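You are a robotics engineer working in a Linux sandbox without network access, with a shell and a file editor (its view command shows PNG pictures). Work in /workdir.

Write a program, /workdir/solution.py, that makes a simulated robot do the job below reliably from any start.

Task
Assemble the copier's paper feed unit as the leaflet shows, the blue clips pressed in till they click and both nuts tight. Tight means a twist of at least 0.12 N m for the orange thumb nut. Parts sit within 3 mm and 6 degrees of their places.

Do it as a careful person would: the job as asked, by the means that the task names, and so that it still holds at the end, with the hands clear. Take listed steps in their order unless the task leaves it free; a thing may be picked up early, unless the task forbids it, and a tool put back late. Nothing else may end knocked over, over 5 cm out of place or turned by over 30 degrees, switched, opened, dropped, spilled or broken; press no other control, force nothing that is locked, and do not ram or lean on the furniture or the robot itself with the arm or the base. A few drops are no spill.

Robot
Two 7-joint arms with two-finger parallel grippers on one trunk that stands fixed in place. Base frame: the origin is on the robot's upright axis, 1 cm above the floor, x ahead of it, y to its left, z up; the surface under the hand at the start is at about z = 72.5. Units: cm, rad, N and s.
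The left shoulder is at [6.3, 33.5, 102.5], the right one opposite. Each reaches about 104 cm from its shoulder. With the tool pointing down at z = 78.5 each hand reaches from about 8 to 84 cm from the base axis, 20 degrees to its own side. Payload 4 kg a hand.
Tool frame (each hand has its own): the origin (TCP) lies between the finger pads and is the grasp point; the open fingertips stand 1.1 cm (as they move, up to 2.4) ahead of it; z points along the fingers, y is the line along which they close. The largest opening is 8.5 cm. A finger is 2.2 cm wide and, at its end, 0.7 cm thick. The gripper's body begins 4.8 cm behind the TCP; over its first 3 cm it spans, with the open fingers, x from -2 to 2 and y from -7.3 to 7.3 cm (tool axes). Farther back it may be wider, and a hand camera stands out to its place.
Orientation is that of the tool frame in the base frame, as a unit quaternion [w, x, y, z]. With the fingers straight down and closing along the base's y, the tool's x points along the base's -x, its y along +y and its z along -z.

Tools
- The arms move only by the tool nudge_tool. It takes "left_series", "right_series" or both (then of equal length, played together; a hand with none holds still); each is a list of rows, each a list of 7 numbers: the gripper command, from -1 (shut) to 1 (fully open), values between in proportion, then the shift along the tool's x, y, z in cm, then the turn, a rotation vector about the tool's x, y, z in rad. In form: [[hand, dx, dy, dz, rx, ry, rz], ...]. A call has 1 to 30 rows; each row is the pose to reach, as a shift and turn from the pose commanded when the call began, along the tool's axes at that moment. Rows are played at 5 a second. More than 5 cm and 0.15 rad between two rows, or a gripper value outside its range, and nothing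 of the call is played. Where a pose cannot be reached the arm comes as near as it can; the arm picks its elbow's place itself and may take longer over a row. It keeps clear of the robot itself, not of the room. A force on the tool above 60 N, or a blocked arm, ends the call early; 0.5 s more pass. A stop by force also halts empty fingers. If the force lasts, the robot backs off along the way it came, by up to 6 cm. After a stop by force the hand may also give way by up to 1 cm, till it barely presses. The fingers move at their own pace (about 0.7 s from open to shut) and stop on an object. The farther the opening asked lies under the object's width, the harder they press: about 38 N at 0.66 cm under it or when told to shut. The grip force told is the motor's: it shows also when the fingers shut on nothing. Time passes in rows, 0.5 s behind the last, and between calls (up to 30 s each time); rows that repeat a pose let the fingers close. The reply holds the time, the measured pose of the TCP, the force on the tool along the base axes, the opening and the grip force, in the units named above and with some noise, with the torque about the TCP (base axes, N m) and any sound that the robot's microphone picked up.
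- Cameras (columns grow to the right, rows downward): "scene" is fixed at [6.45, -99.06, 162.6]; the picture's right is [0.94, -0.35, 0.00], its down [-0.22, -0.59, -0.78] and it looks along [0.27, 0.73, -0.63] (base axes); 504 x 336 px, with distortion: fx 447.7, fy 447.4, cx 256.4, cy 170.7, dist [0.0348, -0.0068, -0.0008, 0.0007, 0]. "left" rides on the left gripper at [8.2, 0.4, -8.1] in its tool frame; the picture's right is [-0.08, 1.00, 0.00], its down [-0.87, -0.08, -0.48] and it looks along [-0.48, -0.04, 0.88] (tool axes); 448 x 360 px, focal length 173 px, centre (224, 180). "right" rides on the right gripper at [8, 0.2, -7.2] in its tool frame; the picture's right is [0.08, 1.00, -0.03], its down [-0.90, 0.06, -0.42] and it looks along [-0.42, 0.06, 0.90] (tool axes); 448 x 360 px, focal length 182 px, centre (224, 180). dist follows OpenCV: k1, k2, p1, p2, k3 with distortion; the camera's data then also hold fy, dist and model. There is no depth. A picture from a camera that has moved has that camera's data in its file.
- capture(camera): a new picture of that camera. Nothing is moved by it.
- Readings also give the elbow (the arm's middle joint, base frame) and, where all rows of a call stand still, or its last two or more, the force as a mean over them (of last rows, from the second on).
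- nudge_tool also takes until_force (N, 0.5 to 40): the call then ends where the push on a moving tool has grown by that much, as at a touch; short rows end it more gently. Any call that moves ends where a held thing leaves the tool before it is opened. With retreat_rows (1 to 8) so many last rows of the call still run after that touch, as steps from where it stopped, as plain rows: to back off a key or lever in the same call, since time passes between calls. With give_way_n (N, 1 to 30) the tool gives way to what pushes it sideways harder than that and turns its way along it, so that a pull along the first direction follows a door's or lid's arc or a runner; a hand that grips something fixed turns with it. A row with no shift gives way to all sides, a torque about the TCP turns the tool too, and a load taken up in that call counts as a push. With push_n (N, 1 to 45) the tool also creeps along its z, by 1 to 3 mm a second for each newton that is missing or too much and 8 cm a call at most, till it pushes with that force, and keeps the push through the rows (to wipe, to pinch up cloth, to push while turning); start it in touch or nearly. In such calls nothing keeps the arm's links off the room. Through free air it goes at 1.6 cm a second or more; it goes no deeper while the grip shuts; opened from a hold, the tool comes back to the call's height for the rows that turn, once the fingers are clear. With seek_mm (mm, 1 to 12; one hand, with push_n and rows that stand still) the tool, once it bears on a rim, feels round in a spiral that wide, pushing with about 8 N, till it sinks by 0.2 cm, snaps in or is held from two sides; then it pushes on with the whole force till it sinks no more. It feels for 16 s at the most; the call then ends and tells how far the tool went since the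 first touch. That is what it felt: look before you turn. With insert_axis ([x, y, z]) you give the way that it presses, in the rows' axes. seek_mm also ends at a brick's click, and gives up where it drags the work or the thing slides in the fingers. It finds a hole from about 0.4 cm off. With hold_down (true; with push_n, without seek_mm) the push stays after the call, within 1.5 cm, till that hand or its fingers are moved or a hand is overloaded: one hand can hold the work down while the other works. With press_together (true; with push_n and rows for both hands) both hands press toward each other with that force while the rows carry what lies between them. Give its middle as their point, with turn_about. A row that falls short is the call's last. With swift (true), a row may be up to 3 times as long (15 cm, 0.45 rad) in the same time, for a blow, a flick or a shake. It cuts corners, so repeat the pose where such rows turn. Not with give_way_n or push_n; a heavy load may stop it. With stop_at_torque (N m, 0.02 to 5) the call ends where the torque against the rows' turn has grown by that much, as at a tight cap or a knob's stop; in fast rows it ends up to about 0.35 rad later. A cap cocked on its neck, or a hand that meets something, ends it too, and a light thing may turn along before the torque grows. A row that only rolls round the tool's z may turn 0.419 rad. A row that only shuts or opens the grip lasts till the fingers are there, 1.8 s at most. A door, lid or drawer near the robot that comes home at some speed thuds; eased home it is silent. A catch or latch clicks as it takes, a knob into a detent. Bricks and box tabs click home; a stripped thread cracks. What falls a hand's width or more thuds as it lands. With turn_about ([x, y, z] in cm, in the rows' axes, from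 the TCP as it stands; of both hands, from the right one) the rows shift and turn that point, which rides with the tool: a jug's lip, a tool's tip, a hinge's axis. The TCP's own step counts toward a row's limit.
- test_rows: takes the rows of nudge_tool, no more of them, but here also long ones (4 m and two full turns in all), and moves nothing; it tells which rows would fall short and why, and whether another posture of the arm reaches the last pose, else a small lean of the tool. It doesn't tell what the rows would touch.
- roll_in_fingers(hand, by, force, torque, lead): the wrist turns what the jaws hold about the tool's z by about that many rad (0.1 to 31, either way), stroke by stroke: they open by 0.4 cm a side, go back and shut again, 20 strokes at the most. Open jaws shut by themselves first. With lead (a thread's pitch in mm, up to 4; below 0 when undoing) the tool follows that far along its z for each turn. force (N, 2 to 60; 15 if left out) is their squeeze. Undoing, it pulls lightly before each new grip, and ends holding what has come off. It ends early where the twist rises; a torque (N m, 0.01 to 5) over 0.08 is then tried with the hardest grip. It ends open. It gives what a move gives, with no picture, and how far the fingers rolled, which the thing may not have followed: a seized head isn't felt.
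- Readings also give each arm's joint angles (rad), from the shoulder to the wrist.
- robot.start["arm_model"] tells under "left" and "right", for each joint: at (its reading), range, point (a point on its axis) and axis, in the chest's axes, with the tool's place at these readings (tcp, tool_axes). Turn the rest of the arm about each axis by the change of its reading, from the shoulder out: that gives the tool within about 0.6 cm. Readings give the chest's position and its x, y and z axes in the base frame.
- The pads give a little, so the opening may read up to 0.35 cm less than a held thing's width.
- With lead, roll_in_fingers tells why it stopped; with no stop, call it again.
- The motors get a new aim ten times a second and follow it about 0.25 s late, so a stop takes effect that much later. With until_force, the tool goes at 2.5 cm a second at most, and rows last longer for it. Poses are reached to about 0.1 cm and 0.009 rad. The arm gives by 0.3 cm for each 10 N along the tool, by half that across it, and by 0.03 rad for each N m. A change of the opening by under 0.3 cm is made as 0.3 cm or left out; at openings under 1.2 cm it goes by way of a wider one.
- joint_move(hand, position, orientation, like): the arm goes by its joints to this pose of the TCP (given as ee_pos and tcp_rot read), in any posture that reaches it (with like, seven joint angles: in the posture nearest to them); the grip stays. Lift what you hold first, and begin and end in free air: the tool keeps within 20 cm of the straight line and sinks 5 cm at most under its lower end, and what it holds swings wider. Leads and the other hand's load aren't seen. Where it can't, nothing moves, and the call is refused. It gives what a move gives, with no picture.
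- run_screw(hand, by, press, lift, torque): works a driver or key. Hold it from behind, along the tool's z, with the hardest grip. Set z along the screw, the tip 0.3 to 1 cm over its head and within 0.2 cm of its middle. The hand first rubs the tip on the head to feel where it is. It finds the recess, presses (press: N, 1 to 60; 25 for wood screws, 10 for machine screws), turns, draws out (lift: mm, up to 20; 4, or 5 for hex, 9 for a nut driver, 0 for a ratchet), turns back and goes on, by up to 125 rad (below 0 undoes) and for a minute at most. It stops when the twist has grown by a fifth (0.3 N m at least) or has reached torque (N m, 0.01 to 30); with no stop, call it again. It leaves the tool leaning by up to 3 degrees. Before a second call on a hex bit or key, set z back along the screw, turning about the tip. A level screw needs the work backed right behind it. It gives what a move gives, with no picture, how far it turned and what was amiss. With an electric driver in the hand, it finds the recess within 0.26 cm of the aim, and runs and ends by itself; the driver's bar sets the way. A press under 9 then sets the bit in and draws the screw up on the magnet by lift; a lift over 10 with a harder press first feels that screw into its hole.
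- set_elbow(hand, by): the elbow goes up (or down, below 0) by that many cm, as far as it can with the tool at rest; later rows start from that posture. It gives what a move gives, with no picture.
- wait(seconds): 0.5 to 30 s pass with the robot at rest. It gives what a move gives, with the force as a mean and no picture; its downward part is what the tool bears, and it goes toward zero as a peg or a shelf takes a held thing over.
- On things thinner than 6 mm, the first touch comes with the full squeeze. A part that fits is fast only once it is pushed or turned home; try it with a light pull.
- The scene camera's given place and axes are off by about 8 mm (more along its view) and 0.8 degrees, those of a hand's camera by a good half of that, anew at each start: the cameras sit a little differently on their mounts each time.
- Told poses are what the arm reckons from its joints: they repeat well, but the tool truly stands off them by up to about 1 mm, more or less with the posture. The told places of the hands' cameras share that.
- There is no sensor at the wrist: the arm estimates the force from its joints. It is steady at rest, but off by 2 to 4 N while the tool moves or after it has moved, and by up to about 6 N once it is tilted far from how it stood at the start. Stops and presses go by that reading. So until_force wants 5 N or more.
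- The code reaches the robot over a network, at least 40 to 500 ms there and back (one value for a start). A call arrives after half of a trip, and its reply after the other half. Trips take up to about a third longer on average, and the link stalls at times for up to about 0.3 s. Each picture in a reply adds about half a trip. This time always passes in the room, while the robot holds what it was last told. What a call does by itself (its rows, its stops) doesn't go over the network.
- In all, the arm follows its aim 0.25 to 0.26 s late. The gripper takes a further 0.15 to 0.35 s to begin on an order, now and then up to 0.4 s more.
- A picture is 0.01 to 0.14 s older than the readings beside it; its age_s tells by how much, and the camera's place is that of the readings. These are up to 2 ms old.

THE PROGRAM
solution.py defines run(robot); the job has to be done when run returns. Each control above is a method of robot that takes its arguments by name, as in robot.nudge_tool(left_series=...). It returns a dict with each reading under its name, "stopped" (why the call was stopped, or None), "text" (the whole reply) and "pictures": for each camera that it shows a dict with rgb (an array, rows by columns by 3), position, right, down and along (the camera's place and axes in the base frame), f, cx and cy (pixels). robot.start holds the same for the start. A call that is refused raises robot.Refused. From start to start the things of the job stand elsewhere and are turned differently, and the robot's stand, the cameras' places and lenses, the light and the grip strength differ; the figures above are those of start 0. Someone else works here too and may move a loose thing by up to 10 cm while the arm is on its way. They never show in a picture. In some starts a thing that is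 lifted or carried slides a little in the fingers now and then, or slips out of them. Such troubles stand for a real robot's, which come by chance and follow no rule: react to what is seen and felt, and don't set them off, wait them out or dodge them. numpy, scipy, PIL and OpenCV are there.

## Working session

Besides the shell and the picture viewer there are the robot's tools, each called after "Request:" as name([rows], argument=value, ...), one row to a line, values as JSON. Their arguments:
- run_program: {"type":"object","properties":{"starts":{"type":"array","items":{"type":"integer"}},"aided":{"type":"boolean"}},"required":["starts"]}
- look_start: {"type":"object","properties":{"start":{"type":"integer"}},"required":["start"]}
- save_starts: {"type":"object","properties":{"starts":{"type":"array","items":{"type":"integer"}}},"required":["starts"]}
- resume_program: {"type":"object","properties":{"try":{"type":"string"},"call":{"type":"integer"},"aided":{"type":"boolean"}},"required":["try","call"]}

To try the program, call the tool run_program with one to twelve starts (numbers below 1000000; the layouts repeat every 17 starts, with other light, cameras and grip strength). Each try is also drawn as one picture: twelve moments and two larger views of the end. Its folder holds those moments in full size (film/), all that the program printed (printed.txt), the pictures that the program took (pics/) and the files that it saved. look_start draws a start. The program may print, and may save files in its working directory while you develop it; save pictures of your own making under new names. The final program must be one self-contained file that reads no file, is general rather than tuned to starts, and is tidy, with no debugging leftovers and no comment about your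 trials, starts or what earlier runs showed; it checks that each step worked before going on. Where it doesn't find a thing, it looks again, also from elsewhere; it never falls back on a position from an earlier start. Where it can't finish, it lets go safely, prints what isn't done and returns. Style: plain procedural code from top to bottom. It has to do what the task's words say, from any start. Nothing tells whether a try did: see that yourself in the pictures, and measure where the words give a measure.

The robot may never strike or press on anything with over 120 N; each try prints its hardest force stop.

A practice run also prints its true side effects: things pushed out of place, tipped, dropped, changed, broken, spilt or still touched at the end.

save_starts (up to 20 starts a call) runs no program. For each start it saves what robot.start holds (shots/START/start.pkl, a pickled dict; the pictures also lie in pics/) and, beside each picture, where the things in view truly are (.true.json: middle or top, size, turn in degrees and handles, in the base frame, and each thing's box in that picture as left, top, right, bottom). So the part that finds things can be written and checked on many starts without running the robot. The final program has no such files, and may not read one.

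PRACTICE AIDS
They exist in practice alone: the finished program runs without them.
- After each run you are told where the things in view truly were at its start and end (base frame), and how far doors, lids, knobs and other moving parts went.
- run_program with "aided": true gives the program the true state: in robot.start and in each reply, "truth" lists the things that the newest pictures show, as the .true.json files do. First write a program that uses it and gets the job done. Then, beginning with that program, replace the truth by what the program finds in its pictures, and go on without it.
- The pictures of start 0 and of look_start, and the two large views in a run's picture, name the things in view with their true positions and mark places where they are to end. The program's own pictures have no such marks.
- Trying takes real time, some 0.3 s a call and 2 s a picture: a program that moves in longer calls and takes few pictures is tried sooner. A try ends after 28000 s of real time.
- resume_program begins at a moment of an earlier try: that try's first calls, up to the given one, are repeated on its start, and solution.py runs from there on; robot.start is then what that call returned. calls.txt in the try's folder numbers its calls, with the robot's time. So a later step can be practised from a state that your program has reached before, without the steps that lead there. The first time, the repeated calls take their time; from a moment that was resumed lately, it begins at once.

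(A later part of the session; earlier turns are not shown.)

```bash
cd /workdir && cat src/s3_move.py
```

```text
# ---------------------------------------------------------------- moving

UPPER_ARM, FOREARM, WRIST_RANGE = 42.1, 31.4, (25.0, 73.0)
TABLE = 74.0  # a first guess at the height of the work


class Setback(Exception):
    """A step did not work and has to be tried anew."""


def reading(arm, name):
    return np.array(job.reply[arm.name + "_" + name], float)


def measured(arm):
    pose = shift(reading(arm, "ee_pos"))
    pose[:3, :3] = Rotation.from_quat(np.roll(reading(arm, "tcp_rot"), -1)).as_matrix()
    return pose


def wrist(arm, pose):
    """Where the wrist stands from the shoulder."""
    return apply(pose, -30.9 * Z) - arm.shoulder


def twist(arm, pose):
    """About how far the wrist is rolled from the middle of its range."""
    return -arm.side * heading(wrist(arm, pose) @ pose[:3, :3])


def across(arm, pose):
    """How far the arm is swung across the chest."""
    return -arm.side * heading(wrist(arm, pose))


def bend(arm, pose):
    """How far the wrist is bent at least, wherever the elbow stands. Near zero, the wrist may flip over."""
    out = wrist(arm, pose)
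    forearm = np.clip((out @ out + FOREARM ** 2 - UPPER_ARM ** 2) / (2 * FOREARM * norm(out)), -1, 1)
    return np.arccos(np.clip(pose[:3, 2] @ unit(out), -1, 1)) - np.arccos(forearm)


def in_range(arm, pose):
    return (WRIST_RANGE[0] + 0.3 < norm(wrist(arm, pose)) < WRIST_RANGE[1] - 0.3 and 0.15 < bend(arm, pose) < 1.85
            and abs(twist(arm, pose)) < 2.85 - 0.5 * max(lean_of(pose) - 0.3, 0) and across(arm, pose) < 1.25)


def split(arm, pose):
    """The tool's position and lean, and the wrist's roll."""
    return np.r_[at(pose), swing(-Z, pose[:3, 2]), twist(arm, pose)]


def eased(arm, pose):
    """The pose, moved level where the wrist would be too near the shoulder or too far from it."""
    out = wrist(arm, pose)
    near, far = np.sqrt(np.maximum(np.square(WRIST_RANGE) - out[2] ** 2, 0))
    return shift(unit(out * [1, 1, 0]) * (np.clip(norm(out[:2]), near, far) - norm(out[:2]))) @ pose


def joined(arm, x):
    pose = eased(arm, nudged(x) @ DOWN)
    return pose @ turn(Z * arm.side * (x[6] - twist(arm, pose)))


def whole_turns(angle):
    return 2 * np.pi * round(angle / (2 * np.pi))


def path(arm, corners, step=4.5, turn_step=0.14, start=None):
    """Poses at most a step apart that lead through the corners without rolling the wrist past its stop."""
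    poses = [arm.pose if start is None else start]
    marks = [split(arm, pose) for pose in poses + corners]
    if start is None:
        marks[0][6] += whole_turns(reading(arm, "joint angles")[6] - marks[0][6])
    for a, b, corner in zip(marks, marks[1:], corners):
        if norm(b[:2] - a[:2]) < 6 and abs(b[6] - a[6]) > 5.9:
            b[6] -= whole_turns(b[6] - a[6])
        count = int(norm(b[:3] - a[:3]) / step) + 1
        for _ in range(8):
            leg = [joined(arm, x) for x in np.linspace(a, b, count + 1)[1:-1]] + [corner]
            moves = inv(poses[-1:] + leg[:-1]) @ leg
            excess = max(max(norm(at(move)) / step, angle_of(move) / turn_step) for move in moves)
            if excess <= 1:
                break
            count = min(int(count * excess) + 1, 150)
        poses += leg
    return poses[1:]


def series(arm, poses):
    grip = float(np.clip(arm.opening / 4.25 - 1, -1, 1))
    steps = inv(arm.pose) @ np.array(poses)
    return {arm.name + "_series": [[grip, *at(step).tolist(), *turn_of(step).tolist()] for step in steps]}


def play(arm, poses, **options):
    """Moves the tool through the poses and tells whether it got to the last one.

    arm.pose is the commanded pose, from which the next rows count; it is kept true by the noisy readings.
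    """
    for first in range(0, len(poses), 21):
        batch = poses[first:first + 21]
        job.reply = job.robot.nudge_tool(**series(arm, batch), **options)
        job.sounds += str(job.reply.get("heard") or "")
        stopped, error = job.reply["stopped"] or "", inv(batch[-1]) @ measured(arm)
        reached = not stopped and norm(at(error)) < 0.4 and angle_of(error) < 0.04
        if "row's line" in stopped and len(batch) > 1:
            way = unit(at(batch[-1]) - at(batch[-2]))
            arm.pose = shift(way * (way @ (at(measured(arm)) - at(batch[-1])))) @ batch[-1]
        elif reached and "push_n" not in options:
            free = not options and norm(at(batch[-1]) - at(arm.pose)) > 0.9
            trust = 0.3 if norm(at(error)) < 0.12 else 0.85 * free
            arm.pose = batch[-1] @ nudged(np.r_[trust * at(error), min(trust, 0.3) * turn_of(error)])
        else:
            arm.pose = measured(arm)
        if arm.held and reading(arm, "gripper_width") < arm.width - 0.25:
            raise Setback(f"the {arm.held.kind} slipped")
        if not reached:
            return False
    return True


def glide(arm, goal, step=4.5, **options):
    return play(arm, path(arm, [goal], step), **options)


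def set_opening(arm, opening):
    arm.opening = opening
    play(arm, [arm.pose] * 2)
    return float(reading(arm, "gripper_width"))


def gap_between(shape, pose, thing):
    """About how far a placed shape is from a thing, up to 2 cm."""
    gap = 2.0
    for a, b, change in ((shape, thing.shape, inv(thing.pose) @ pose), (thing.shape, shape, inv(pose) @ thing.pose)):
        points = apply(change, a.points)
        points = points[((points > b.low - 2) & (points < b.high + 2)).all(1)]
        gap = min(gap, outside(b, points).min()) if len(points) else gap
    return gap


def fits(shape, pose, margin, but=None):
    """Whether a placed shape keeps clear of everything."""
    return all(gap_between(shape, pose, thing) > margin + thing.slack
               for thing in [job.room, job.frame, job.fixtures] + job.parts if thing is not but)


def hand_fits(arm, pose, opening, margin, but=None):
    opening = round(opening, 1)
    if opening not in arm.shapes:
        arm.shapes[opening] = make_shape(arm_solids(opening, at(arm.told_mount)), 0.8)
        arm.shapes[opening].points = np.r_[arm.shapes[opening].points, arm.shapes[opening].corners]
    return fits(arm.shapes[opening], pose, margin, but or arm.held)


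def detour(part, start, goal):
    """Points, if any are needed, that lead a carried part round the frame rather than over it."""
    def cost(points):
        way = apply(inv(job.frame.pose), [at(start), *points, at(goal)])[:, :2]
        over = (abs(np.linspace(way[:-1], way[1:], 40)) < [wide, 7]).all(2).mean(0)
        return norm(way[1:] - way[:-1], axis=1) @ (1 + 6 * over) + 3 * len(points)

    wide = 10 + 0.6 * part.shape.high[0]
    ring = apply(job.frame.pose, grid([-wide - 2.5, 0, wide + 2.5], [-9, 9], [0]))
    return min((points for count in range(3) for points in product(ring, repeat=count)), key=cost)


def route(arm, goal, start=None):
    """The corners of the way to a pose: up, across as low as is clear, and down."""
    origin = arm.pose if start is None else start
    by = detour(arm.held, origin, goal) if arm.held else ()
    now = reading(arm, "gripper_width")
    openings = [arm.width] if arm.held else np.linspace(arm.opening, now, int(abs(now - arm.opening) / 3 + 1.9))
    for level in job.frame.pose[2, 3] + np.array([6, 8, 10, 12, 14, 18, 22]):
        corners = [eased(arm, shift(Z * max(0, level - pose[2, 3])) @ pose)
                   for pose in (origin, *(shift(point) @ attitude(goal) for point in by), goal)]
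        if all(hand_fits(arm, pose, opening, 0.7)
               and (not arm.held or fits(arm.held.shape, pose @ arm.in_hand, 0.7, arm.held))
               for pose in path(arm, corners, 2, start=start)[len(path(arm, corners[:1], 2, start=start)):]
               for opening in openings):
            break
    return corners[int(level <= origin[2, 3]):len(corners) - int(level <= goal[2, 3])] + [goal]


def reachable(arm, corners):
    if min(bend(arm, pose) for pose in path(arm, corners, 8, 0.3)) < 0.08:
        return False
    try:
        return "fall short" not in job.robot.test_rows(**series(arm, path(arm, corners, 40, 1.3)))["text"]
    except job.robot.Refused:
        return False


def follow(arm, corners):
    """Moves through free air and tells whether the tool got there."""
    arrived = play(arm, path(arm, corners))
    if job.reply["stopped"]:
        arm.failed.append(corners[-1])
        job.frame_known = False
        raise Setback(f"the {arm.name} arm met something")
    return arrived


def travel(arm, goal):
    if not any(follow(arm, route(arm, goal)) for _ in range(2)):
        arm.failed.append(goal)
        raise Setback(f"the {arm.name} hand fell short")


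def try_travel(arm, goal):
    corners = in_range(arm, goal) and route(arm, goal)
    return corners and reachable(arm, corners) and follow(arm, corners)


def contorted(arm):
    angles = reading(arm, "joint angles")
    return max(abs(angles[[0, 2, 4]])) > 1.75 or angles[1] < -0.3 or angles[5] < 0


def park(arm):
    """Takes the hand aside, and there gives the arm its ordinary posture."""
    if norm(at(arm.pose) - at(arm.home)) > 1:
        play(arm, path(arm, route(arm, arm.home)))
    if contorted(arm):
        log("contorted", arm.name, reading(arm, "joint angles"))
        with suppress(job.robot.Refused):
            job.reply = job.robot.joint_move(hand=arm.name, position=at(arm.home).tolist(), orientation=[0, 1, 0, 0],
                                             like=[-0.4, 0.35, 0, 1.7, 0, 1.1, 0.4])
            arm.pose = measured(arm)
        log("now", reading(arm, "joint angles"), at(arm.pose), job.reply["stopped"])


def make_room(arm):
    for other in job.arms:
        if other is not arm or contorted(arm):
            park(other)


def viewpoint(arm, target, yaw, lean, distance, aside=0.0):
    """The tool's pose from which its camera sees the target clear of the fingers."""
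    sight = unit(np.array([-0.3, aside, 0.95]))
    return shift(target) @ turn(Z * yaw) @ DOWN @ turn(-Y * lean) @ shift(-at(arm.mount) - distance * sight)


# ---------------------------------------------------------------- calibration

def set_frame(pose, scale):
    """Places the frame and what stands round it. The known parts move along."""
    for part in job.parts:
        part.pose = pose @ inv(job.frame.pose) @ part.pose
    job.scale = scale
    job.frame = Record(pose=pose, slack=0, shape=make_shape(frame_solids(), 0.25, scale))
    job.room = Record(pose=pose, slack=0, shape=make_shape(room_solids(), 4, scale))
    job.fixtures = Record(pose=pose, slack=0.15, shape=make_shape(fixture_solids(), 0.5, scale))


def fit_frame(arm, views, spread, reaches):
    """Fits the camera's mount and the frame's pose and size to pictures taken from several sides."""
    mount, pose = arm.mount, job.frame.pose

    def frame_pose(x):
        return pose @ shift(x[6:9]) @ turn(Z * x[9])

    def place(x):
        to_camera, sized = inv(mount @ nudged(x)), frame_pose(x) @ np.diag([1 + x[10]] * 3 + [1])
        return [to_camera] + [to_camera @ inv(view.tool) @ shift(slack) @ sized
                              for view, slack in zip(views, x[11:].reshape(-1, 3))]

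    x, agree = adjust([(views[0], finger_outline)] + [(view, frame_outline) for view in views], place,
                      [0.2, 0.2, 0.3] + [0.015] * 3 + spread + [0.02] * 3 * len(views), reaches)
    arm.mount = mount @ nudged(x)
    set_frame(frame_pose(x), job.scale * (1 + x[10]))
    return agree[1:]


def white_balance(views):
    """The gains that make the frame's steel plate grey."""
    tints = []
    for view in views:
        seen = apply(inv(camera(view)) @ job.frame.pose, grid(span(4, 0.5), 1.8 + span(2, 0.5), [0.6]))
        colours = sample(view.image, pixels(view, seen)[None])[0][in_sight(view, seen)]
        tints += [c.mean() / c for c in colours if 40 < c.min() and c.max() < 235]
    return np.median(tints, 0).astype(np.float32) if tints else np.ones(3, np.float32)


def calibrate(arm, spread):
    """Looks at the frame from all sides; tells whether the pictures agree with it."""
    make_room(arm)
    arm.opening, views = 8.5, []
    for yaw, lean, distance in ((0, 0.05, 25), (0, 0.35, 24), (0.8, 0.1, 21), (1.57, 0.25, 23), (3.14, -0.3, 22),
                                (3.14, 0.1, 23), (4.7, -0.05, 22)):
        if try_travel(arm, viewpoint(arm, at(job.frame.pose) + 2 * Z, arm.side * yaw, lean, distance)):
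            views.append(snap(arm))
            fit_frame(arm, views, spread, [10, 8, 6, 4, 3, 2])
    if len(views) < 3:
        return False
    arm.balance = arm.balance * white_balance(views)
    return np.median(fit_frame(arm, views, spread, [2, 1.5, 1.5])) > 0.6


def set_up(robot):
    job.robot, job.reply, job.arms, job.parts, job.in_vain = robot, robot.start, [], [], []
    job.sounds, job.setbacks, job.trouble, job.frame_known = "", 0, "it took too many moves", False
    job.mishaps = Setback, robot.Refused, ValueError, cv2.error
    set_frame(shift([-40, 0, 80]), 0.96)  # out of the way till it is found
    for name, side in (("right", -1), ("left", 1)):
        arm = Record(name=name, side=side, opening=8.5, balance=np.ones(3, np.float32), held=None,
                     shapes={}, failed=[])
        arm.pose = measured(arm)
        arm.mount = arm.told_mount = inv(arm.pose) @ told_pose(robot.start["pictures"][name])
        arm.shoulder = (np.array(robot.start["arm_model"][name]["point"][1]) @ robot.start["chest axes"]
                        + robot.start["chest position"])
        arm.home = shift(arm.shoulder + [38, side * 16.5, -3]) @ turn(Z * np.pi) @ DOWN
        job.arms.append(arm)
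        mount_from_fingers(snap(arm))


def find_frame():
    """Finds the frame, and by it learns how both hand cameras sit."""
    (right, left), before = job.arms, job.frame.pose
    for x, y in ((55, -5), (45, 10), (65, 10), (45, -20), (65, -20), (55, 0)):
        agree, pose = spot_frame(snap(right), TABLE)
        if agree > 0.55:
            set_frame(pose, job.scale)
            if calibrate(right, [1, 1, 1, 0.05, 0.04]) and calibrate(left, [0.1, 0.1, 0.1, 0.005, 0.001]):
                break
        make_room(right)
        try_travel(right, viewpoint(right, [x, y, TABLE], -np.pi / 2, 0, 32))
    else:
        set_frame(before, job.scale)
        raise Setback("the frame is not to be seen")
    job.shapes = {kind: make_shape(solids, 0.25 if kind in LONG else 0.14, job.scale)
                  for kind, solids in part_solids().items()}
    job.frame_known, job.last_seen = True, at(job.frame.pose)
```

```bash
cd /workdir && cat src/s4_find.py
```

```text
# ---------------------------------------------------------------- finding the parts

CELL = 0.15
MAP_X, MAP_Y = span(54, CELL), span(25, CELL) - 3
UPRIGHT, ON_HEAD, ON_END, ON_SIDE = 0 * X, np.pi * X, np.pi / 2 * X, np.pi / 2 * Y
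RESTS = {  # how each kind can lie, best first, with the turn about the vertical after which it looks the same
    "spring": [(UPRIGHT, 0), (ON_END, np.pi)],
    "pad": [(UPRIGHT, np.pi), (ON_END, 2 * np.pi), (ON_HEAD, np.pi)],
    "bearing": [(UPRIGHT, np.pi), (ON_END, 2 * np.pi), (ON_SIDE, 2 * np.pi), (ON_HEAD, np.pi)],
    "green shaft": [(UPRIGHT, 2 * np.pi)],
    "black shaft": [(UPRIGHT, 2 * np.pi)],
    "clip": [(UPRIGHT, np.pi), (1.68 * Y, 2 * np.pi), (ON_HEAD, np.pi), (2.11 * X, 2 * np.pi)],
    # set down in its second or fourth way, the guide tips into the one before
    "guide": [(UPRIGHT, np.pi), (0.95 * X, 0), (2.62 * X, 2 * np.pi), (2.92 * X, 0), (ON_HEAD, np.pi)],
    "nut": [(UPRIGHT, 0), (ON_END, 2 * np.pi), (ON_HEAD, 0)],
}
CUES = {  # what gives a kind away from above: a likeness, the solids that have it and their height; the least match
    "green shaft": ("green", "green", 3.0, 6.0),
    "black shaft": ("black", "black", 3.0, 6.0),
    "guide": ("pale", "grey", 1.2, 12.5),
    "clip": ("blue", "blue", 0.8, 0.8),
    "nut": ("orange", "orange", 1.0, 1.2),
    "pad": ("warm", "cork", 1.3, 6.0),
    "bearing": ("glint", "white", 1.3, 2.8),
    "spring": ("glint", "steel", 0.8, 1.0),
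}


def edge_maps(view, colour):
    """For 16 outward directions: how much each pixel looks like an edge, or like the rim of a colour."""
    if ("edges", colour) not in view.maps:
        image = view.image if colour is None else likeness(view, colour)
        gx, gy = (cv2.Sobel(image, cv2.CV_32F, d, 1 - d) / 8 for d in (1, 0))
        slopes = [cv2.addWeighted(gx, np.cos(a), gy, np.sin(a), 0) for a in np.arange(8) * np.pi / 8]
        if colour is None:
            strength = np.sqrt(np.einsum("kijc,kijc->kij", slopes, slopes) / 3)
            strength = np.maximum(strength - np.roll(strength, 4, 0), 0)
            maps = np.tile(strength / (strength + 7), (2, 1, 1))
        else:
            maps = np.clip(3 * np.r_[slopes, -np.array(slopes)], 0, 1)
        view.maps["edges", colour] = np.pad((255 * maps).astype(np.uint8), ((0, 0), (40, 40), (40, 40)))
    return view.maps["edges", colour]


def match(shape, pose, view, offsets, screens):
    """How well the shape matches the picture when it is shifted by each offset: about its matching outline, in cm."""
    to_camera = inv(camera(view))
    edge = outline(shape, view, to_camera @ pose, screens)
    middle = apply(to_camera, at(pose))
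    moves = pixels(view, apply(to_camera, at(pose) + offsets)) - pixels(view, middle)
    reach = min(int(np.abs(moves).max()) + 1, 40)
    u, v = np.round(edge.uv).astype(int).T + 40 - reach
    weight = (edge.length * middle[2] / view.f).astype(np.float32)
    score = np.zeros((2 * reach + 1,) * 2, np.float32)
    for colour in [None] + [c for c in set(edge.colours) if likeness(view, c) is not None]:
        k = weight > 0 if colour is None else edge.rim & (edge.colours == colour)
        windows = np.lib.stride_tricks.sliding_window_view(edge_maps(view, colour), score.shape, (1, 2))
        direction = np.round(heading(edge.normal[k].T) * 8 / np.pi).astype(int) % 16
        score += np.tensordot(weight[k], windows[direction, v[k], u[k]], 1) / 255 - 0.25 * weight[k].sum()
    return sample(score, (moves + reach)[None])[0]


def overlap(shape, pose, view, colour):
    """How far a small part's silhouette and the patch of its colour coincide, from 0 to 1."""
    placed = inv(camera(view)) @ pose
    rays = at(placed) + grid(span(2, 0.1), span(2, 0.1), [0])
    rays = rays[in_sight(view, rays)]
    u, v = np.round(pixels(view, rays)).astype(int).T
    inside, coloured = blocked(shape, apply(inv(placed), 2 * rays), at(inv(placed))), likeness(view, colour)[v, u] > 0.2
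    return (inside & coloured).sum() / max((inside | coloured).sum(), 1)


def refine(shape, pose, views, spread, reaches=(3, 2, 1.5), screens=()):
    """The pose near a given one that fits the pictures best, its match, and the share of its outline that agrees."""
    def moved(x):
        return shift(x[:3]) @ turned(pose, x[3:])

    def trace(view, placed):
        return outline(shape, view, placed, screens)

    to_cameras = [inv(camera(view)) for view in views]
    x, agree = adjust([(view, trace) for view in views], lambda x: to_cameras @ moved(x), spread, reaches)
    score = np.mean([match(shape, moved(x), view, np.zeros((1, 3)), screens) for view in views])
    if "blue" in shape.by_colour:
        score += 15 * np.mean([max(overlap(shape, moved(x), view, "blue") - 0.6, 0) for view in views])
    return Record(pose=moved(x), score=score, agree=agree.mean())


def best(fits):
    return max(fits, key=lambda fit: fit.score)


def neighbours(spot, radius, but=None):
    """The frame and the known parts near a spot."""
    return [thing for thing in [job.frame] + job.parts if thing is not but
            and outside(thing.shape, apply(inv(thing.pose), [spot]))[0] < radius]


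def sweep(shape, poses, views, offsets, screens=()):
    """Each pose, shifted by the offset at which it matches best."""
    scores = [sum(match(shape, pose, view, offsets, screens) for view in views) for pose in poses]
    return [Record(pose=shift(offsets[s.argmax()]) @ pose, score=s.max()) for pose, s in zip(poses, scores)]


def clutter(shape, pose, view, screens):
    """The share of a part's surroundings that is neither plain board nor a known thing."""
    angle, eye = np.arange(24) * np.pi / 12, at(camera(view))
    ring = at(pose) + (shape.high.max() * 1.4 + 0.6) * np.c_[np.cos(angle), np.sin(angle), 0 * angle]
    for screen in screens:
        ring = ring[~blocked(screen.shape, apply(inv(screen.pose), 2 * ring - eye), apply(inv(screen.pose), eye), 0.3)]
    seen = apply(inv(camera(view)), ring)
    u, v = pixels(view, seen[in_sight(view, seen, 0.3)]).astype(int).T
    share = np.maximum(likeness(view, "pale"), likeness(view, "black"))[v, u].sum() / len(angle)
    return share * (1 if (inv(job.frame.pose) @ pose)[1, 3] > -18 else 0.3)  # the floor shows past the near edge


def paler_inside(shape, pose, view, screens):
    """The share of a part's rim that is pale inside and not outside."""
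    edge = outline(shape, view, inv(camera(view)) @ pose, screens)
    if not edge.rim.any():
        return 0.0
    inner, outer = (sample(likeness(view, "pale"), (edge.uv + d * edge.normal)[None])[0] for d in (-3, 3))
    return max((inner - outer)[edge.rim].mean(), 0.0)


def recognise(kind, spot, views, known=()):
    """The best way to explain the pictures by a part of this kind that rests at a spot, or is near a known pose."""
    shape, screens, size = job.shapes[kind], neighbours(spot, 4), job.shapes[kind].high.max()
    offsets = grid(span(1, 0.1), span(1, 0.1), np.arange(-0.6, 1.1, 0.2))
    guesses = []
    for rest, period in RESTS[kind]:
        middle = shift(spot - Z * apply(turn(rest), shape.corners)[:, 2].min())
        count = int(period / max(0.22 / size, 0.05)) + 1
        tried = sweep(shape, [middle @ turn(Z * k * period / count) @ turn(rest) for k in range(count)], views,
                      offsets, screens)
        guesses += [t for k, t in enumerate(tried) if t is best([t, tried[k - 1], tried[(k + 1) % count]])]
    guesses = sorted(guesses, key=lambda guess: -guess.score)[:2 + len(RESTS[kind])]
    fit = best(refine(shape, guess.pose, views, [0.3, 0.3, 0.2, 1e-4, 1e-4, 0.2], (4, 3, 2, 1.5), screens)
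               for guess in guesses)
    if kind != "spring":
        if kind in LONG:
            tilted = [guess.pose @ turn(Y * pitch) for guess in guesses for pitch in span(0.36, 0.06)]
        else:
            tilted = [turned(guess.pose, turn(Z * k * np.pi / 3)[:3, 0] * 0.35 / size)
                      for guess in guesses for k in range(6)]
        guesses += sweep(shape, [*known, *tilted], views, grid(*[span(0.35 + 0.05 * size, 0.1)] * 3), screens)
        leaning = best(refine(shape, guess.pose, views, [0.3] * 6, (4, 3, 2, 2, 1.5), screens)
                       for guess in sorted(guesses, key=lambda guess: -guess.score)[:3])
        fit = leaning if leaning.score > 1.1 * fit.score + 0.2 else fit
    if "shaft" in kind:
        fit.pose = fit.pose @ turn(-X * np.arctan2(fit.pose[2, 1], fit.pose[2, 2]))
    if CUES[kind][0] == "glint":
        fit.score -= 10 * min(clutter(shape, fit.pose, view, screens) for view in views)
    if CUES[kind][0] == "pale":
        fit.score *= 0.25 + np.mean([paler_inside(shape, fit.pose, view, screens) for view in views])
    return Record(kind=kind, shape=shape, seat=None, slack=0.15, **vars(fit))


def clarity(view, points):
    """How well a picture shows each point: best from near and from above."""
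    seen = apply(inv(camera(view)), points)
    u, v = pixels(view, seen).T
    inside = ramp(np.minimum(np.minimum(v, view.centre[1] + 28 - v), view.centre[0] - abs(u - view.centre[0])), 0, 20)
    return inside * (20 * (camera(view)[2, 3] - points[:, 2]) / (seen ** 2).sum(1)) ** 3


def plan_map(views, colour, height):
    """A colour's likeness on a level above the board, seen from above."""
    points = apply(job.frame.pose, grid(MAP_X, MAP_Y, [height]))
    total, weights = 0, 1e-3
    for view in views:
        weight = clarity(view, points).reshape(len(MAP_X), -1)
        uv = pixels(view, apply(inv(camera(view)), points)).reshape(len(MAP_X), -1, 2)
        total, weights = total + weight * sample(likeness(view, colour), uv), weights + weight
    return (total / weights).astype(np.float32)


def covers(thing, spots, margin):
    """Which spots lie over or under a thing."""
    corners = apply(inv(job.frame.pose) @ thing.pose, thing.shape.corners)[:, :2].astype(np.float32)
    middle, size, angle = cv2.minAreaRect(corners)
    local = apply(turn(-Z * np.radians(angle)) @ inv(job.frame.pose @ shift([*middle, 0])), spots)
    return (abs(local[:, :2]) < np.array(size) / 2 + margin).all(1)


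def likely_spots(kind, views, count, floor):
    """The spots, at a height above the board, on which a part of this kind seems to rest and no known part does."""
    cue, colour, height, _ = CUES[kind]
    body, cells = job.shapes[kind].by_colour[colour], apply(job.frame.pose, grid(MAP_X, MAP_Y, [floor]))
    like, vivid = plan_map(views, cue, floor + height), cue in ("green", "blue", "orange")
    for part in job.parts:
        if part.kind == kind or (part.seat is None and not vivid):
            like[covers(part, cells, 0.5).reshape(like.shape)] = 0
    if floor == 0 and cue in ("black", "pale", "glint"):
        like[covers(job.frame, cells, 0.5).reshape(like.shape)] = 0
    if cue == "glint":
        dull = np.maximum(plan_map(views, "pale", height), plan_map(views, "black", height))
        like *= 1 - cv2.dilate(cv2.morphologyEx(dull, cv2.MORPH_OPEN, np.ones((31, 1))), np.ones((3, 3)))
    size = span(body.high[:2].max() + 1.5, CELL)
    score = 0
    for yaw in np.arange(0, np.pi, 0.5 / body.high.max()):
        gap = outside(body, apply(turn(Z * yaw), grid(size, size, [body.low[2] * 0.7 + body.high[2] * 0.3])))
        inner, outer = gap < 0.05, (gap > 0.3) & (gap < 1.0)
        kernel = (inner / inner.sum() - outer / outer.sum()).reshape(len(size), -1)
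        score = np.maximum(score, cv2.filter2D(like, -1, kernel))
    score, spots = (score * ((MAP_Y > -22) & ((MAP_Y < 18) | (abs(MAP_X[:, None]) > 24)))).ravel(), []
    while len(spots) < count and score.max() > 0.04:
        spots.append(cells[score.argmax()])
        score[norm(cells - spots[-1], axis=1) < max(1.5, body.high.max() + 0.3)] = 0
    return spots


def clearest(views, spot):
    ranked = sorted(((clarity(view, spot[None])[0], view) for view in views), key=lambda pair: -pair[0])
    return [view for clear, view in ranked[:3] if clear >= 0.1 * ranked[0][0]]


def least_score(kind):
    return CUES[kind][3] * 0.9 ** np.clip(job.setbacks - 1, 0, 3)


def promise(part):
    """A part's score, less for each time that one was sought there in vain."""
    return part.score * 0.7 ** sum(other.kind == part.kind and norm(at(other.pose) - at(part.pose)) < 1.2
                                   for other in job.in_vain)


def take_stock(views, floors=(0,), spots=()):
    """Adds to the known parts those that are missing and show in the pictures."""
    for kind in CUES:
        missing = len(SEATS[kind]) - sum(part.kind == kind for part in job.parts)
        if missing and views:
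            likely = [spot for floor in floors for spot in likely_spots(kind, views, missing + 2, floor)]
            found = [recognise(kind, spot, clearest(views, spot)) for spot in [*likely, *spots]]
            for part in sorted(found, key=promise, reverse=True):
                if missing and promise(part) > least_score(kind) and not neighbours(at(part.pose), 0.25):
                    job.parts.append(part)
                    missing -= 1
            for view in views:
                view.maps.clear()
            log("stock", kind, sorted([round(float(p.score), 1) for p in found])[::-1][:6], missing)


def look_at(arm, target, distance, asides=(0.0,), lean=0.0):
    """Pictures of a place, taken from the first side that the hand can reach; none if there is no such side."""
    make_room(arm)
    arm.opening = 8.5
    for more, yaw in product((0, -0.25, 0.25, -0.5, 0.5), (np.pi, arm.side * np.pi / 2, -arm.side * np.pi / 2, 0)):
        poses = [viewpoint(arm, target, yaw, lean + more, distance, aside) for aside in asides]
        if all(in_range(arm, pose) and hand_fits(arm, pose, 8.5, 0.8) for pose in poses) and try_travel(arm, poses[0]):
            return [snap(arm)] + [snap(arm) for pose in poses[1:] if try_travel(arm, pose)]
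    return []


def survey():
    """Finds all the loose parts anew."""
    views = []
    for arm in job.arms[::-1]:
        for x, rows in ((7, (-17, -3, 11)), (21, (11, -3, -17)), (35, (-17, -3, 11))):
            for y in rows:
                views += look_at(arm, apply(job.frame.pose, [-arm.side * x, y, 0]), 22)
    job.parts = [part for part in job.parts if part.seat is not None]
    take_stock(views)


def nearest_arms(spot):
    return sorted(job.arms, key=lambda arm: norm(spot - arm.shoulder))


def look_closely(spot, distance, aside):
    """Two pictures of a spot, by the nearer hand if it can."""
    for arm, farther in product(nearest_arms(spot), (0, 3, 7)):
        views = look_at(arm, spot, distance + farther, (-aside, aside))
        if views:
            return views
    return []


def loose(kind):
    return [part for part in job.parts if part.kind == kind and part.seat is None]


def loose_neighbours(part, radius):
    return [other for other in neighbours(at(part.pose), radius, part)
            if other is not job.frame and other.seat is None and other.kind not in LONG]


def forget(part):
    job.parts, job.last_seen = [other for other in job.parts if other is not part], at(part.pose)


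def below(spot):
    return np.r_[spot[:2], job.frame.pose[2, 3]]


def inspect(part):
    """Looks closely at a loose part and gives it as it lies now. After a setback, it also looks round the part."""
    views = look_closely(at(part.pose), 15.5 + 0.3 * part.shape.high.max(), 0.15 if part.kind == "spring" else 0.28)
    forget(part)
    seen = views and recognise(part.kind, below(at(part.pose)), views, [part.pose])
    log("inspect", part.kind, job.count, seen and (apply(inv(job.frame.pose), at(seen.pose)).round(2).tolist(), rest_of(seen), round(float(np.degrees(np.arccos(seen.pose[2, 2])))), round(float(seen.score), 1), round(float(seen.agree), 2), truly(seen)))
    if not seen or seen.score < least_score(part.kind):
        job.in_vain.append(part)
        raise Setback(f"the {part.kind} is not where it was")
    job.parts.append(seen)
    if job.setbacks:
        for other in loose_neighbours(seen, 5):
            forget(other)
        take_stock(views)
    return seen


def search(kind):
    """Looks for a missing part: round where it was last seen, then everywhere, then closely in and on the frame."""
    if job.setbacks < 3:
        take_stock([view for ahead in (-6, 6) for view in look_closely(below(job.last_seen) + X * ahead, 23, 0.25)])
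    if not loose(kind):
        survey()
    if not loose(kind):
        views = [view for spot in apply(job.frame.pose, grid([-7, 7], [-5, 2], [2]))
                 for view in look_closely(spot, 21, 0.2)]
        spots = {"glint": grid(span(12, 2), span(6, 2), [0.3]), "pale": grid(span(6, 2), span(6, 2), [3, 4.5, 6])}
        take_stock(views, (0.6, 2.2, 3.8, 5.4), apply(job.frame.pose, spots.get(CUES[kind][0], np.zeros((0, 3)))))
    if not loose(kind):
        raise Setback(f"no {kind} is to be seen")
```

```bash
cd /workdir && cat src/s5_plan.py src/s6_job.py
```

```text
# ---------------------------------------------------------------- choosing a grip

PINCHES = {  # best first: closing axis, width, the point between the pads, how far the tips may go past it
    "spring": [(Y, 1.32, (0, 0, 0.15), 0.55)],
    "pad": [(Y, 1.8, (0, 0, 0), 0.45), (X, 4.0, (0, 0, 0), 0.45)],
    "bearing": [(X, 1.51, (0, 0, 0.2), 0.6), (Y, 2.2, (0, 0, 0.2), 0.6), (Z, 1.8, (0, 0, 0), 0.4)],
    "green shaft": [(Y, 2.58, (0.4, 0, 0), 0.8), (Y, 0.8, (3.7, 0, 0), 0.9)],
    "black shaft": [(Y, 0.8, (1.0, 0, 0), 1.0), (Y, 2.58, (4.2, 0, 0), 0.8), (Y, 0.8, (-1.5, 0, 0), 1.0)],
    "clip": [(Y, 1.76, (0, 0, 0.65), 0.65), (Y, 3.0, (0, 0, -0.24), 0.4), (X, 1.36, (0, 0, -0.24), 0.4),
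             (Z, 1.92, (0, 0, 0), 0.4)],
    "guide": [(Y, 0.38, (x, 0, 0.35), 0.42) for x in (0, -2, 2)] + [(Y, 3.0, (x, 0, -0.38), 0.5) for x in (0, -2, 2)]
             + [(unit(Z - 0.15 * a * Y), 0.53, (0, 1.25 * a, -0.38), 0.4) for a in SIDES]
             + [(unit(Y + 0.55 * a * Z), 2.85, (0, -0.3 * a, 0.16), 0.3) for a in SIDES],
    "nut": [(Y, 1.98, (0, 0, 0.3), 0.5)],
}
HOVER = 5.0


def symmetries(kind):
    if kind in ROUND:
        return [turn(Z * k * np.pi / 6) for k in range(12)]
    if "shaft" in kind:
        return [turn(X * roll) for roll in (0, -0.2, 0.2, -0.4, 0.4)]
    return [np.eye(4), turn(Z * np.pi)]


def grips(part, pinches, leans):
    """The ways to take a part as it lies: for each, the tool's pose in the part's axes with the tips at the point."""
    found = []
    for (rank, (axis, width, point, depth)), same in product(enumerate(pinches), symmetries(part.kind)):
        axis, down = same[:3, :3] @ axis, -part.pose[2, :3]
        signs = SIDES if "shaft" in part.kind or axis[2] else [1]
        for sign, lean in product(signs, np.unique(np.outer(SIDES, leans))):
            if abs(axis @ down) < (0.85 if part.kind == "guide" else 0.45):
                pose, along = shift(job.scale * np.array(point)), unit(down - axis * (axis @ down))
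                pose[:3, :3] = np.c_[np.cross(sign * axis, along), sign * axis, along]
                if along[2] < -0.9 and "shaft" not in part.kind:
                    pose = turned(pose, swing(along, -Z))
                pose = backed(pose @ turn(Y * lean), fingertip(width * job.scale) + 0.35 * abs(np.sin(2 * lean)))
                found.append(Record(pose=pose, width=width * job.scale, depth=depth * job.scale, cost=0.3 * rank))
    return found


def effort(arm, pose):
    """How awkward a pose is for an arm."""
    stretch = norm(wrist(arm, pose))
    failures = sum(norm(at(pose) - at(other)) < 8 and angle_of(inv(pose) @ other) < 0.65 for other in arm.failed)
    return (2 * lean_of(pose) + max(abs(twist(arm, pose)) - 1.8, 0) + 3 * max(across(arm, pose) - 0.85, 0)
            + 0.02 * stretch + 0.15 * max(stretch - 68, 0) + 2 * max(0.5 - bend(arm, pose), 0) + 2 * failures)


def bites(arm, part, grip):
    """The tool's poses in the part's axes, deepest first, at which the open fingers find room round it."""
    fingers, found = make_shape(finger_solids(grip.width + 0.1), 0.4), []
    if hand_fits(arm, backed(part.pose @ grip.pose, HOVER - grip.depth), 8.5, 0.4):
        asides = [0] + [-0.3, 0.3, -0.6, 0.6] * (part.kind not in ROUND)
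        for depth, aside in product(np.arange(grip.depth, 0.05, -0.07), asides):
            pose = grip.pose @ shift([aside, 0, depth])
            if gap_between(fingers, part.pose @ pose, part) > 0.04:
                found += [(abs(aside) / 2 - depth - spare / 3, pose, spare) for spare in (1.0, 0.5)]
    return (bite for _, *bite in sorted(found, key=lambda bite: bite[0])
            if hand_fits(arm, part.pose @ bite[0], grip.width + bite[1], 0.1, part))


def plan_move(part, targets, pinches, leans):
    """The easiest hand and grip that take a part to one of the targets, each given as (pose, cost); or None."""
    options, chance = [], np.random.default_rng(job.setbacks)
    for arm, grip in product(job.arms, grips(part, pinches, leans)):
        start = part.pose @ grip.pose
        if in_range(arm, start) and in_range(arm, backed(start, HOVER)):
            ends = [(cost, pose @ same) for pose, cost in targets for same in symmetries(part.kind)]
            ends = [(cost + effort(arm, end @ grip.pose) + 0.1 * angle_of(inv(part.pose) @ end), end)
                    for cost, end in ends if lean_of(end @ grip.pose) < 1.1 and in_range(arm, end @ grip.pose)]
            ends = sorted(ends, key=lambda end: end[0])[:24]
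            if ends:
                cost = grip.cost + effort(arm, start) + ends[0][0] + 0.5 * max(job.setbacks - 1, 0) * chance.random()
                options.append((cost, arm, grip, [end for _, end in ends]))
    tests = 0
    for _, arm, grip, ends in sorted(options, key=lambda option: option[0]):
        clear = ((pose, spare, end) for pose, spare in bites(arm, part, grip) for end in ends
                 if hand_fits(arm, end @ pose, grip.width + 0.6, 0.1, part))
        for pose, spare, end in islice(clear, 2 if tests < 24 else 0):
            start, tests = part.pose @ pose, tests + 1
            laden = Record(**{**vars(arm), "held": part, "in_hand": inv(pose), "width": grip.width})
            make_room(arm)
            if reachable(arm, route(arm, backed(start, HOVER)) + [start] + route(laden, end @ pose, start)):
                return Record(arm=arm, part=part, grip=pose, width=grip.width, spare=spare, target=end)


def rest_of(part):
    """Which of its kind's ways of lying a part is nearest to."""
    return int(np.argmax([max((turn(rest) @ same)[2, :3] @ part.pose[2, :3] for same in symmetries(part.kind))
                          for rest, _ in RESTS[part.kind]]))


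def later_effort(part, pose):
    """How awkward it will be to take a part by its top, if it lies on its side in this pose."""
    if abs(pose[2, 2]) > 0.99:
        return 0
    tool = shift(at(pose)) @ turn(Z * heading(pose[:, 2])) @ DOWN @ turn(Y * 0.9)
    near, far = backed(tool, 3), backed(tool, 3 + HOVER)
    return min([effort(arm, far) for arm in job.arms if in_range(arm, near) and in_range(arm, far)
                and hand_fits(arm, shift(Z * 0.7) @ near, 4, 0.2, part) and hand_fits(arm, far, 8.5, 0.7, part)],
               default=10)


def free_places(part, rest):
    """Poses, with their costs, in which the part would lie that way on a clear patch of the board."""
    spots = apply(job.frame.pose, grid(span(33, 1), np.arange(-14, 12), [0.4]))
    room = np.min([outside(thing.shape, apply(inv(thing.pose), spots))
                   for thing in [job.frame, job.fixtures] + job.parts if thing is not part], 0)
    handy = np.mean([arm.shoulder for arm in job.arms], 0) + 40 * X
    cost = (0.5 * np.maximum(5 - room, 0) + 0.02 * norm(spots - at(part.pose), axis=1)
            + 0.03 * norm((spots - handy)[:, :2], axis=1) + 100 * (room < part.shape.high.max() + 0.5))
    height = -apply(turn(rest), part.shape.corners)[:, 2].min() - 0.4
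    places = []
    for _ in range(4):
        spot = spots[cost.argmin()]
        poses = [shift(spot + Z * height) @ turn(Z * yaw) @ turn(rest) for yaw in np.arange(12) * np.pi / 6]
        places += [(pose, cost.min() + later_effort(part, pose)) for pose in poses if cost.min() < 100]
        cost[norm(spots - spot, axis=1) < 8] = 200
    return places


def plan_righting(part):
    """A move that sets the part down nearer to upright."""
    leans = [0] if part.kind in LONG else [0.55, 0.7, 0.9, 1.0]
    for rest, _ in RESTS[part.kind][:rest_of(part)]:
        plan = plan_move(part, free_places(part, rest), PINCHES[part.kind], leans)
        if plan:
            return plan


def plan_shifting(part):
    """A move that sets the part down the same way up where it is easier to take. A clip is held by its plate."""
    places = [(pose, cost + (norm(at(pose) - at(part.pose)) < 4))
              for pose, cost in free_places(part, RESTS[part.kind][rest_of(part)][0])]
    return plan_move(part, places, PINCHES[part.kind][part.kind == "clip":], (0, 0.25, 0.5, 0.75))


# ---------------------------------------------------------------- taking and fitting a part

ENTRY = {  # how far above its seat a part can first touch, and below what height it has found its way in
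    "spring": (0.8, 0.35), "pad": (0.5, 0.25), "bearing": (2.4, 0.4), "green shaft": (1.05, 0.42),
    "black shaft": (1.05, 0.3), "clip": (0.54, 0.38), "guide": (1.25, 0.35), "nut": (0.84, 0.6),
}
THREAD, PITCH, THREAD_TURN = 0.5, 0.08, 25.0  # how far a nut goes down, how far per turn, and the least it turns
GIVE = 0.042  # how far the arm's aim lies beyond what it presses on, for each newton
PATIENCE = 9  # setbacks in a row


def lift(arm, height):
    """Raises the held part, but does not pull on one that is fast."""
    if not glide(arm, shift(Z * height) @ arm.pose, 0.5, until_force=9) and job.reply["stopped"]:
        raise Setback(f"the {arm.held.kind} is stuck")


def pick(plan):
    arm, part = plan.arm, plan.part
    arm.opening = 8.5
    travel(arm, backed(part.pose @ plan.grip, HOVER))
    if part.kind != "spring":  # its open coils show no clear outline from the side
        seen = refine(part.shape, part.pose, [snap(arm)], [0.15, 0.15, 0.005, 1e-4, 1e-4, 0.02],
                      screens=neighbours(at(part.pose), 4, part))
        log("hover", job.count, at(seen.pose) - at(part.pose), seen.agree, seen.score / part.score)
        if seen.agree < 0.55 * part.agree or norm(at(seen.pose) - at(part.pose)) > 0.4:
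            raise Setback(f"the {part.kind} has moved")
        part.pose = seen.pose
    grasp, arm.opening = part.pose @ plan.grip, plan.width + plan.spare
    play(arm, [arm.pose] + path(arm, [backed(grasp, 2.5)], 1.5))
    if not glide(arm, grasp, 0.5, until_force=8) and norm(at(measured(arm)) - at(grasp)) > 0.2:
        raise Setback(f"the fingers met something beside the {part.kind}")
    width = set_opening(arm, max(plan.width - 0.9, 0))
    log("grip", width, plan.width, float(reading(arm, "gripper_force")))
    if not -0.35 < width - plan.width < 0.15 or width < 0.2:
        set_opening(arm, max(width + 0.4, plan.width + plan.spare))
        job.in_vain.append(part)
        forget(part)
        raise Setback(f"the fingers missed the {part.kind}")
    arm.held, arm.width, arm.taken_from = part, width, part.pose
    arm.in_hand = shift(at(inv(measured(arm)) @ grasp) * [1, 0, 1]) @ inv(plan.grip)
    lift(arm, 1.5)


def check_hold(arm):
    """Measures how the part sits in the fingers, and gives the picture."""
    part, view = arm.held, snap(arm)
    in_tool = [Record(**{**vars(view), "tool": np.eye(4)})]
    firm = refine(part.shape, arm.in_hand, in_tool, [0.012, 0.012, 0.012, 0.002, 0.002, 0.002])
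    sunk = sweep(part.shape, [arm.in_hand], in_tool, -np.arange(0.1, 0.8, 0.03)[:, None] * view.tool[2, :3])[0]
    slid = refine(part.shape, sunk.pose, in_tool, [0.012, 0.012, 0.1, 0.002, 0.02, 0.002])
    fit = slid if slid.score > 1.1 * firm.score + 0.7 and slid.agree > max(firm.agree + 0.1, 0.75) else firm
    log("hold", view.n, *[(at(f.pose - arm.in_hand).round(2).tolist(), round(float(turn_of(f.pose @ inv(arm.in_hand))[1]), 2), round(float(f.score), 1), round(float(f.agree), 2)) for f in (firm, slid)], "SLID" if fit is slid else "", truly(Record(**{**vars(part), "pose": view.tool @ fit.pose})))
    arm.in_hand, part.pose = fit.pose, view.tool @ fit.pose
    return view


def aim(arm, seat):
    """The tool's pose that puts the held part in its seat, by one picture of both the part and the frame."""
    view = check_hold(arm)

    def moved(x):
        return shift(at(seat)) @ nudged(x) @ shift(-at(seat))

    x, agree = adjust([(view, frame_outline)], lambda x: [inv(camera(view)) @ moved(x) @ job.frame.pose],
                      [0.1] * 3 + [0.002, 0.002, 0.005], (6, 4, 3, 2, 1.5))
    log("frame", x, agree)
    if agree[0] < 0.42 or norm(x[:3]) > 0.35:
        job.frame_known = False
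        raise Setback("the frame has moved")
    goal = moved(x) @ seat @ inv(arm.in_hand)
    if not hand_fits(arm, goal, arm.width, -0.2):
        raise Setback(f"the {arm.held.kind} sits badly in the fingers")
    return goal


def lower(arm, goal):
    """Goes down toward the goal till something bears, and gives the height left."""
    glide(arm, shift(-Z * 0.35) @ goal, 0.15, until_force=6)
    log("lowered", at(measured(arm)) - at(goal))
    return measured(arm)[2, 3] - goal[2, 3]


def feel_rim(arm, goal, entry):
    """Touches the rim beside a shallow seat with the held part, and gives the goal at its true height."""
    beside = goal @ shift(Y * 0.45)
    glide(arm, shift(Z * (entry + 0.4)) @ beside)
    goal = shift(Z * np.clip(lower(arm, beside) - entry, -0.3, 0.3)) @ goal
    log("rim", at(goal)[2] - at(beside)[2])
    glide(arm, shift(Z * (entry + 0.25)) @ goal @ shift(Y * 0.45))
    return goal


def circle(pose, radius):
    return [shift([radius * np.cos(a), radius * np.sin(a), 0]) @ pose for a in np.arange(10) * 0.7]


def feel_in(arm, goal, enough):
    """Lowers the held part. While it bears on a rim, it circles under a light push till it sinks in."""
    height = lower(arm, goal)
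    for radius in (0.06, 0.1, 0.14, 0.18, 0.23, 0.28):
        if height < enough or clicked():
            break
        play(arm, circle(shift(Z * (height - 0.18)) @ goal, radius))
        log("ring", radius, at(measured(arm)) - at(goal), reading(arm, "wrist_force"))
        if measured(arm)[2, 3] - goal[2, 3] < height - 0.07:
            glide(arm, shift(Z * (height - 0.2)) @ goal)
            height = lower(arm, goal)
    return height < enough or clicked()


def let_go(arm):
    arm.held.pose, arm.held = measured(arm) @ arm.in_hand, None
    set_opening(arm, arm.width + 0.6)
    glide(arm, backed(arm.pose, HOVER), 1.0)


def clicked():
    return "snap" in job.sounds or "click" in job.sounds


def press_clip(arm):
    """Presses and eases off. Till the clip clicks, it does so again, harder and rocking it."""
    for force, radius in ((38, 0), (45, 0.15), (45, 0.3)):
        if not clicked():
            play(arm, circle(arm.pose, radius) * (1 + (radius > 0)) + [arm.pose], push_n=force)
            glide(arm, backed(arm.pose, GIVE * norm(reading(arm, "wrist_force"))), 0.5)
            log("push", force, job.sounds, reading(arm, "wrist_force"))
    if not clicked():
        raise Setback("the clip did not click")


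def tighten_nut(arm, goal):
    """Runs the nut down its stud till the twist has risen twice, as a single rise may be noise."""
    rolled, rises = 0.0, 0
    for _ in range(10):
        torque = 0.3 if rolled < 2 * THREAD_TURN else 0.2  # weak pads slip under the higher one
        job.reply = job.robot.roll_in_fingers(hand=arm.name, by=31, torque=torque, lead=10 * PITCH)
        rolled += job.reply["fingers rolled"]
        arm.pose, arm.opening = measured(arm), arm.width + 0.8
        log("roll", rolled, at(measured(arm)) - at(goal), job.reply["stopped"], job.reply.get("heard"), peek(arm))
        stopped = job.reply["stopped"] or ""
        if "nothing" in stopped:
            raise Setback("the nut came off its stud")
        if "rose to the torque" in stopped or "turns too hard" in stopped:
            rises += 1 if rolled > THREAD_TURN else 0.5
        if rises >= 2:
            return
        play(arm, [shift(at(goal) + Z * max(THREAD - rolled * PITCH / (2 * np.pi), 0.1)) @ attitude(arm.pose)])
    job.setbacks = PATIENCE
    raise Setback("the nut did not come tight")


def sits(part, views):
    """Whether the pictures show a part where it was put."""
    seen = refine(part.shape, part.pose, views, [0.05] * 3 + [0.01] * 3, screens=neighbours(at(part.pose), 12, part))
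    log("sits", part.kind, job.count, at(seen.pose) - at(part.pose), seen.score, seen.agree, truly(part))
    return seen.agree > 0.35 and norm(at(seen.pose) - at(part.pose)) < 0.3


def fit_part(plan):
    arm, part = plan.arm, plan.part
    (entry, enough), job.sounds = job.scale * np.array(ENTRY[part.kind]), ""
    for _ in range(2):
        travel(arm, shift(Z * (entry + 1.5)) @ plan.target @ inv(arm.in_hand))
        goal = aim(arm, plan.target)
        glide(arm, shift(Z * (entry + 0.5)) @ goal, 0.5)
        goal = aim(arm, plan.target)
        if part.kind in ("pad", "clip", "nut"):
            goal = feel_rim(arm, goal, entry)
        glide(arm, shift(Z * (entry + 0.25)) @ goal)
        if feel_in(arm, goal, enough):
            break
        lift(arm, goal[2, 3] + entry + 1.5 - arm.pose[2, 3])
    else:
        raise Setback(f"the {part.kind} did not go in")
    if part.kind == "clip":
        press_clip(arm)
    if part.kind == "nut":
        tighten_nut(arm, goal)
    let_go(arm)
    part.pose, part.slack = goal @ arm.in_hand, 0.25 * ("shaft" in part.kind)
    if not (part.kind in ("clip", "nut") or sits(part, [snap(arm)])
            or sits(part, look_closely(at(part.pose), 16, 0.2) or [snap(arm)])):
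        forget(part)
        raise Setback(f"the {part.kind} is not in its seat")
    part.pose, part.seat = plan.target, min(SEATS[part.kind], key=lambda seat: norm(at(seat_pose(seat) - plan.target)))


def set_down(arm, place):
    travel(arm, shift(Z * 1.5) @ place @ inv(arm.in_hand))
    check_hold(arm)
    goal = place @ inv(arm.in_hand)
    glide(arm, shift(Z * 0.6) @ goal, 0.5)
    if lower(arm, goal) > 0.2:
        lower(arm, goal)
    let_go(arm)


def holding(arm):
    return arm.held and reading(arm, "gripper_width") > arm.opening + 0.2


def recover(arm):
    """Frees a hand after a setback: what it holds goes back where it lay, and what it lost counts as missing."""
    with suppress(*job.mishaps):
        if holding(arm):
            lift(arm, 3)
            set_down(arm, arm.taken_from)
    with suppress(*job.mishaps):
        if holding(arm):
            glide(arm, shift(below(at(arm.pose)) - at(arm.pose)) @ arm.pose, 0.3, until_force=6)
    with suppress(*job.mishaps):
        if arm.held:
            part, arm.held = arm.held, None
            part.pose = measured(arm) @ arm.in_hand
            forget(part)
            set_opening(arm, arm.width + 0.6)
        if arm.pose[2, 3] < job.frame.pose[2, 3] + 12:
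            glide(arm, backed(arm.pose, 3), 1.0)


# ---------------------------------------------------------------- the job

def seat_pose(seat):
    return job.frame.pose @ shift(job.scale * np.array(seat))


def open_seats(kind):
    return [seat_pose(seat) for seat in SEATS[kind] if all(part.seat != seat for part in job.parts)]


def advance(kind):
    """Fits one part of this kind, or makes one move that is needed before that."""
    if not job.frame_known:
        find_frame()
        survey()
    if not loose(kind):
        search(kind)
    part = inspect(loose(kind)[-1 - job.setbacks // 2 % len(loose(kind))])
    seats = [(seat, 0.05 * norm(at(seat) - at(part.pose))) for seat in open_seats(kind)]
    pinches = PINCHES[kind] if kind in LONG else PINCHES[kind][:1]
    plan = rest_of(part) == 0 and plan_move(part, seats, pinches, [0] if kind == "nut" else [0, 0.2])
    if plan:
        log("plan fit", plan.arm.name, at(inv(plan.grip)), split(plan.arm, part.pose @ plan.grip)[3:], split(plan.arm, plan.target @ plan.grip)[3:])
        pick(plan)
        fit_part(plan)
        return
    plan, others = plan_righting(part) or plan_shifting(part), loose_neighbours(part, 3.5)
    if not plan and others:
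        plan = plan_shifting(inspect(others[job.setbacks % len(others)]))
    if not plan:
        raise Setback(f"no hand can take the {kind}")
    log("plan move", plan.part.kind, plan.arm.name, plan.width, at(inv(plan.grip)), split(plan.arm, plan.part.pose @ plan.grip)[3:], split(plan.arm, plan.target @ plan.grip))
    pick(plan)
    set_down(plan.arm, plan.target)


def assemble():
    """Fits the parts in the leaflet's order, and stops at the first kind that cannot be fitted."""
    for kind in SEATS:
        for _ in range(12 + 6 * len(SEATS[kind])):
            if not open_seats(kind) or job.setbacks >= PATIENCE:
                break
            checkpoint(kind)
            try:
                advance(kind)
                job.setbacks = 0
            except job.mishaps as setback:
                log("SETBACK", setback)
                job.setbacks, job.trouble = job.setbacks + 1, setback
                for arm in job.arms:
                    recover(arm)
        if open_seats(kind):
            return


def run(robot):
    set_up(robot)
    assemble()
    for arm in job.arms:
        with suppress(*job.mishaps):
            park(arm)
    left = [f"{len(open_seats(kind))} x {kind}" for kind in SEATS if open_seats(kind)]
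    print(f"Not fitted: {', '.join(left)} ({job.trouble})." if left else "The feed unit is assembled.")
```

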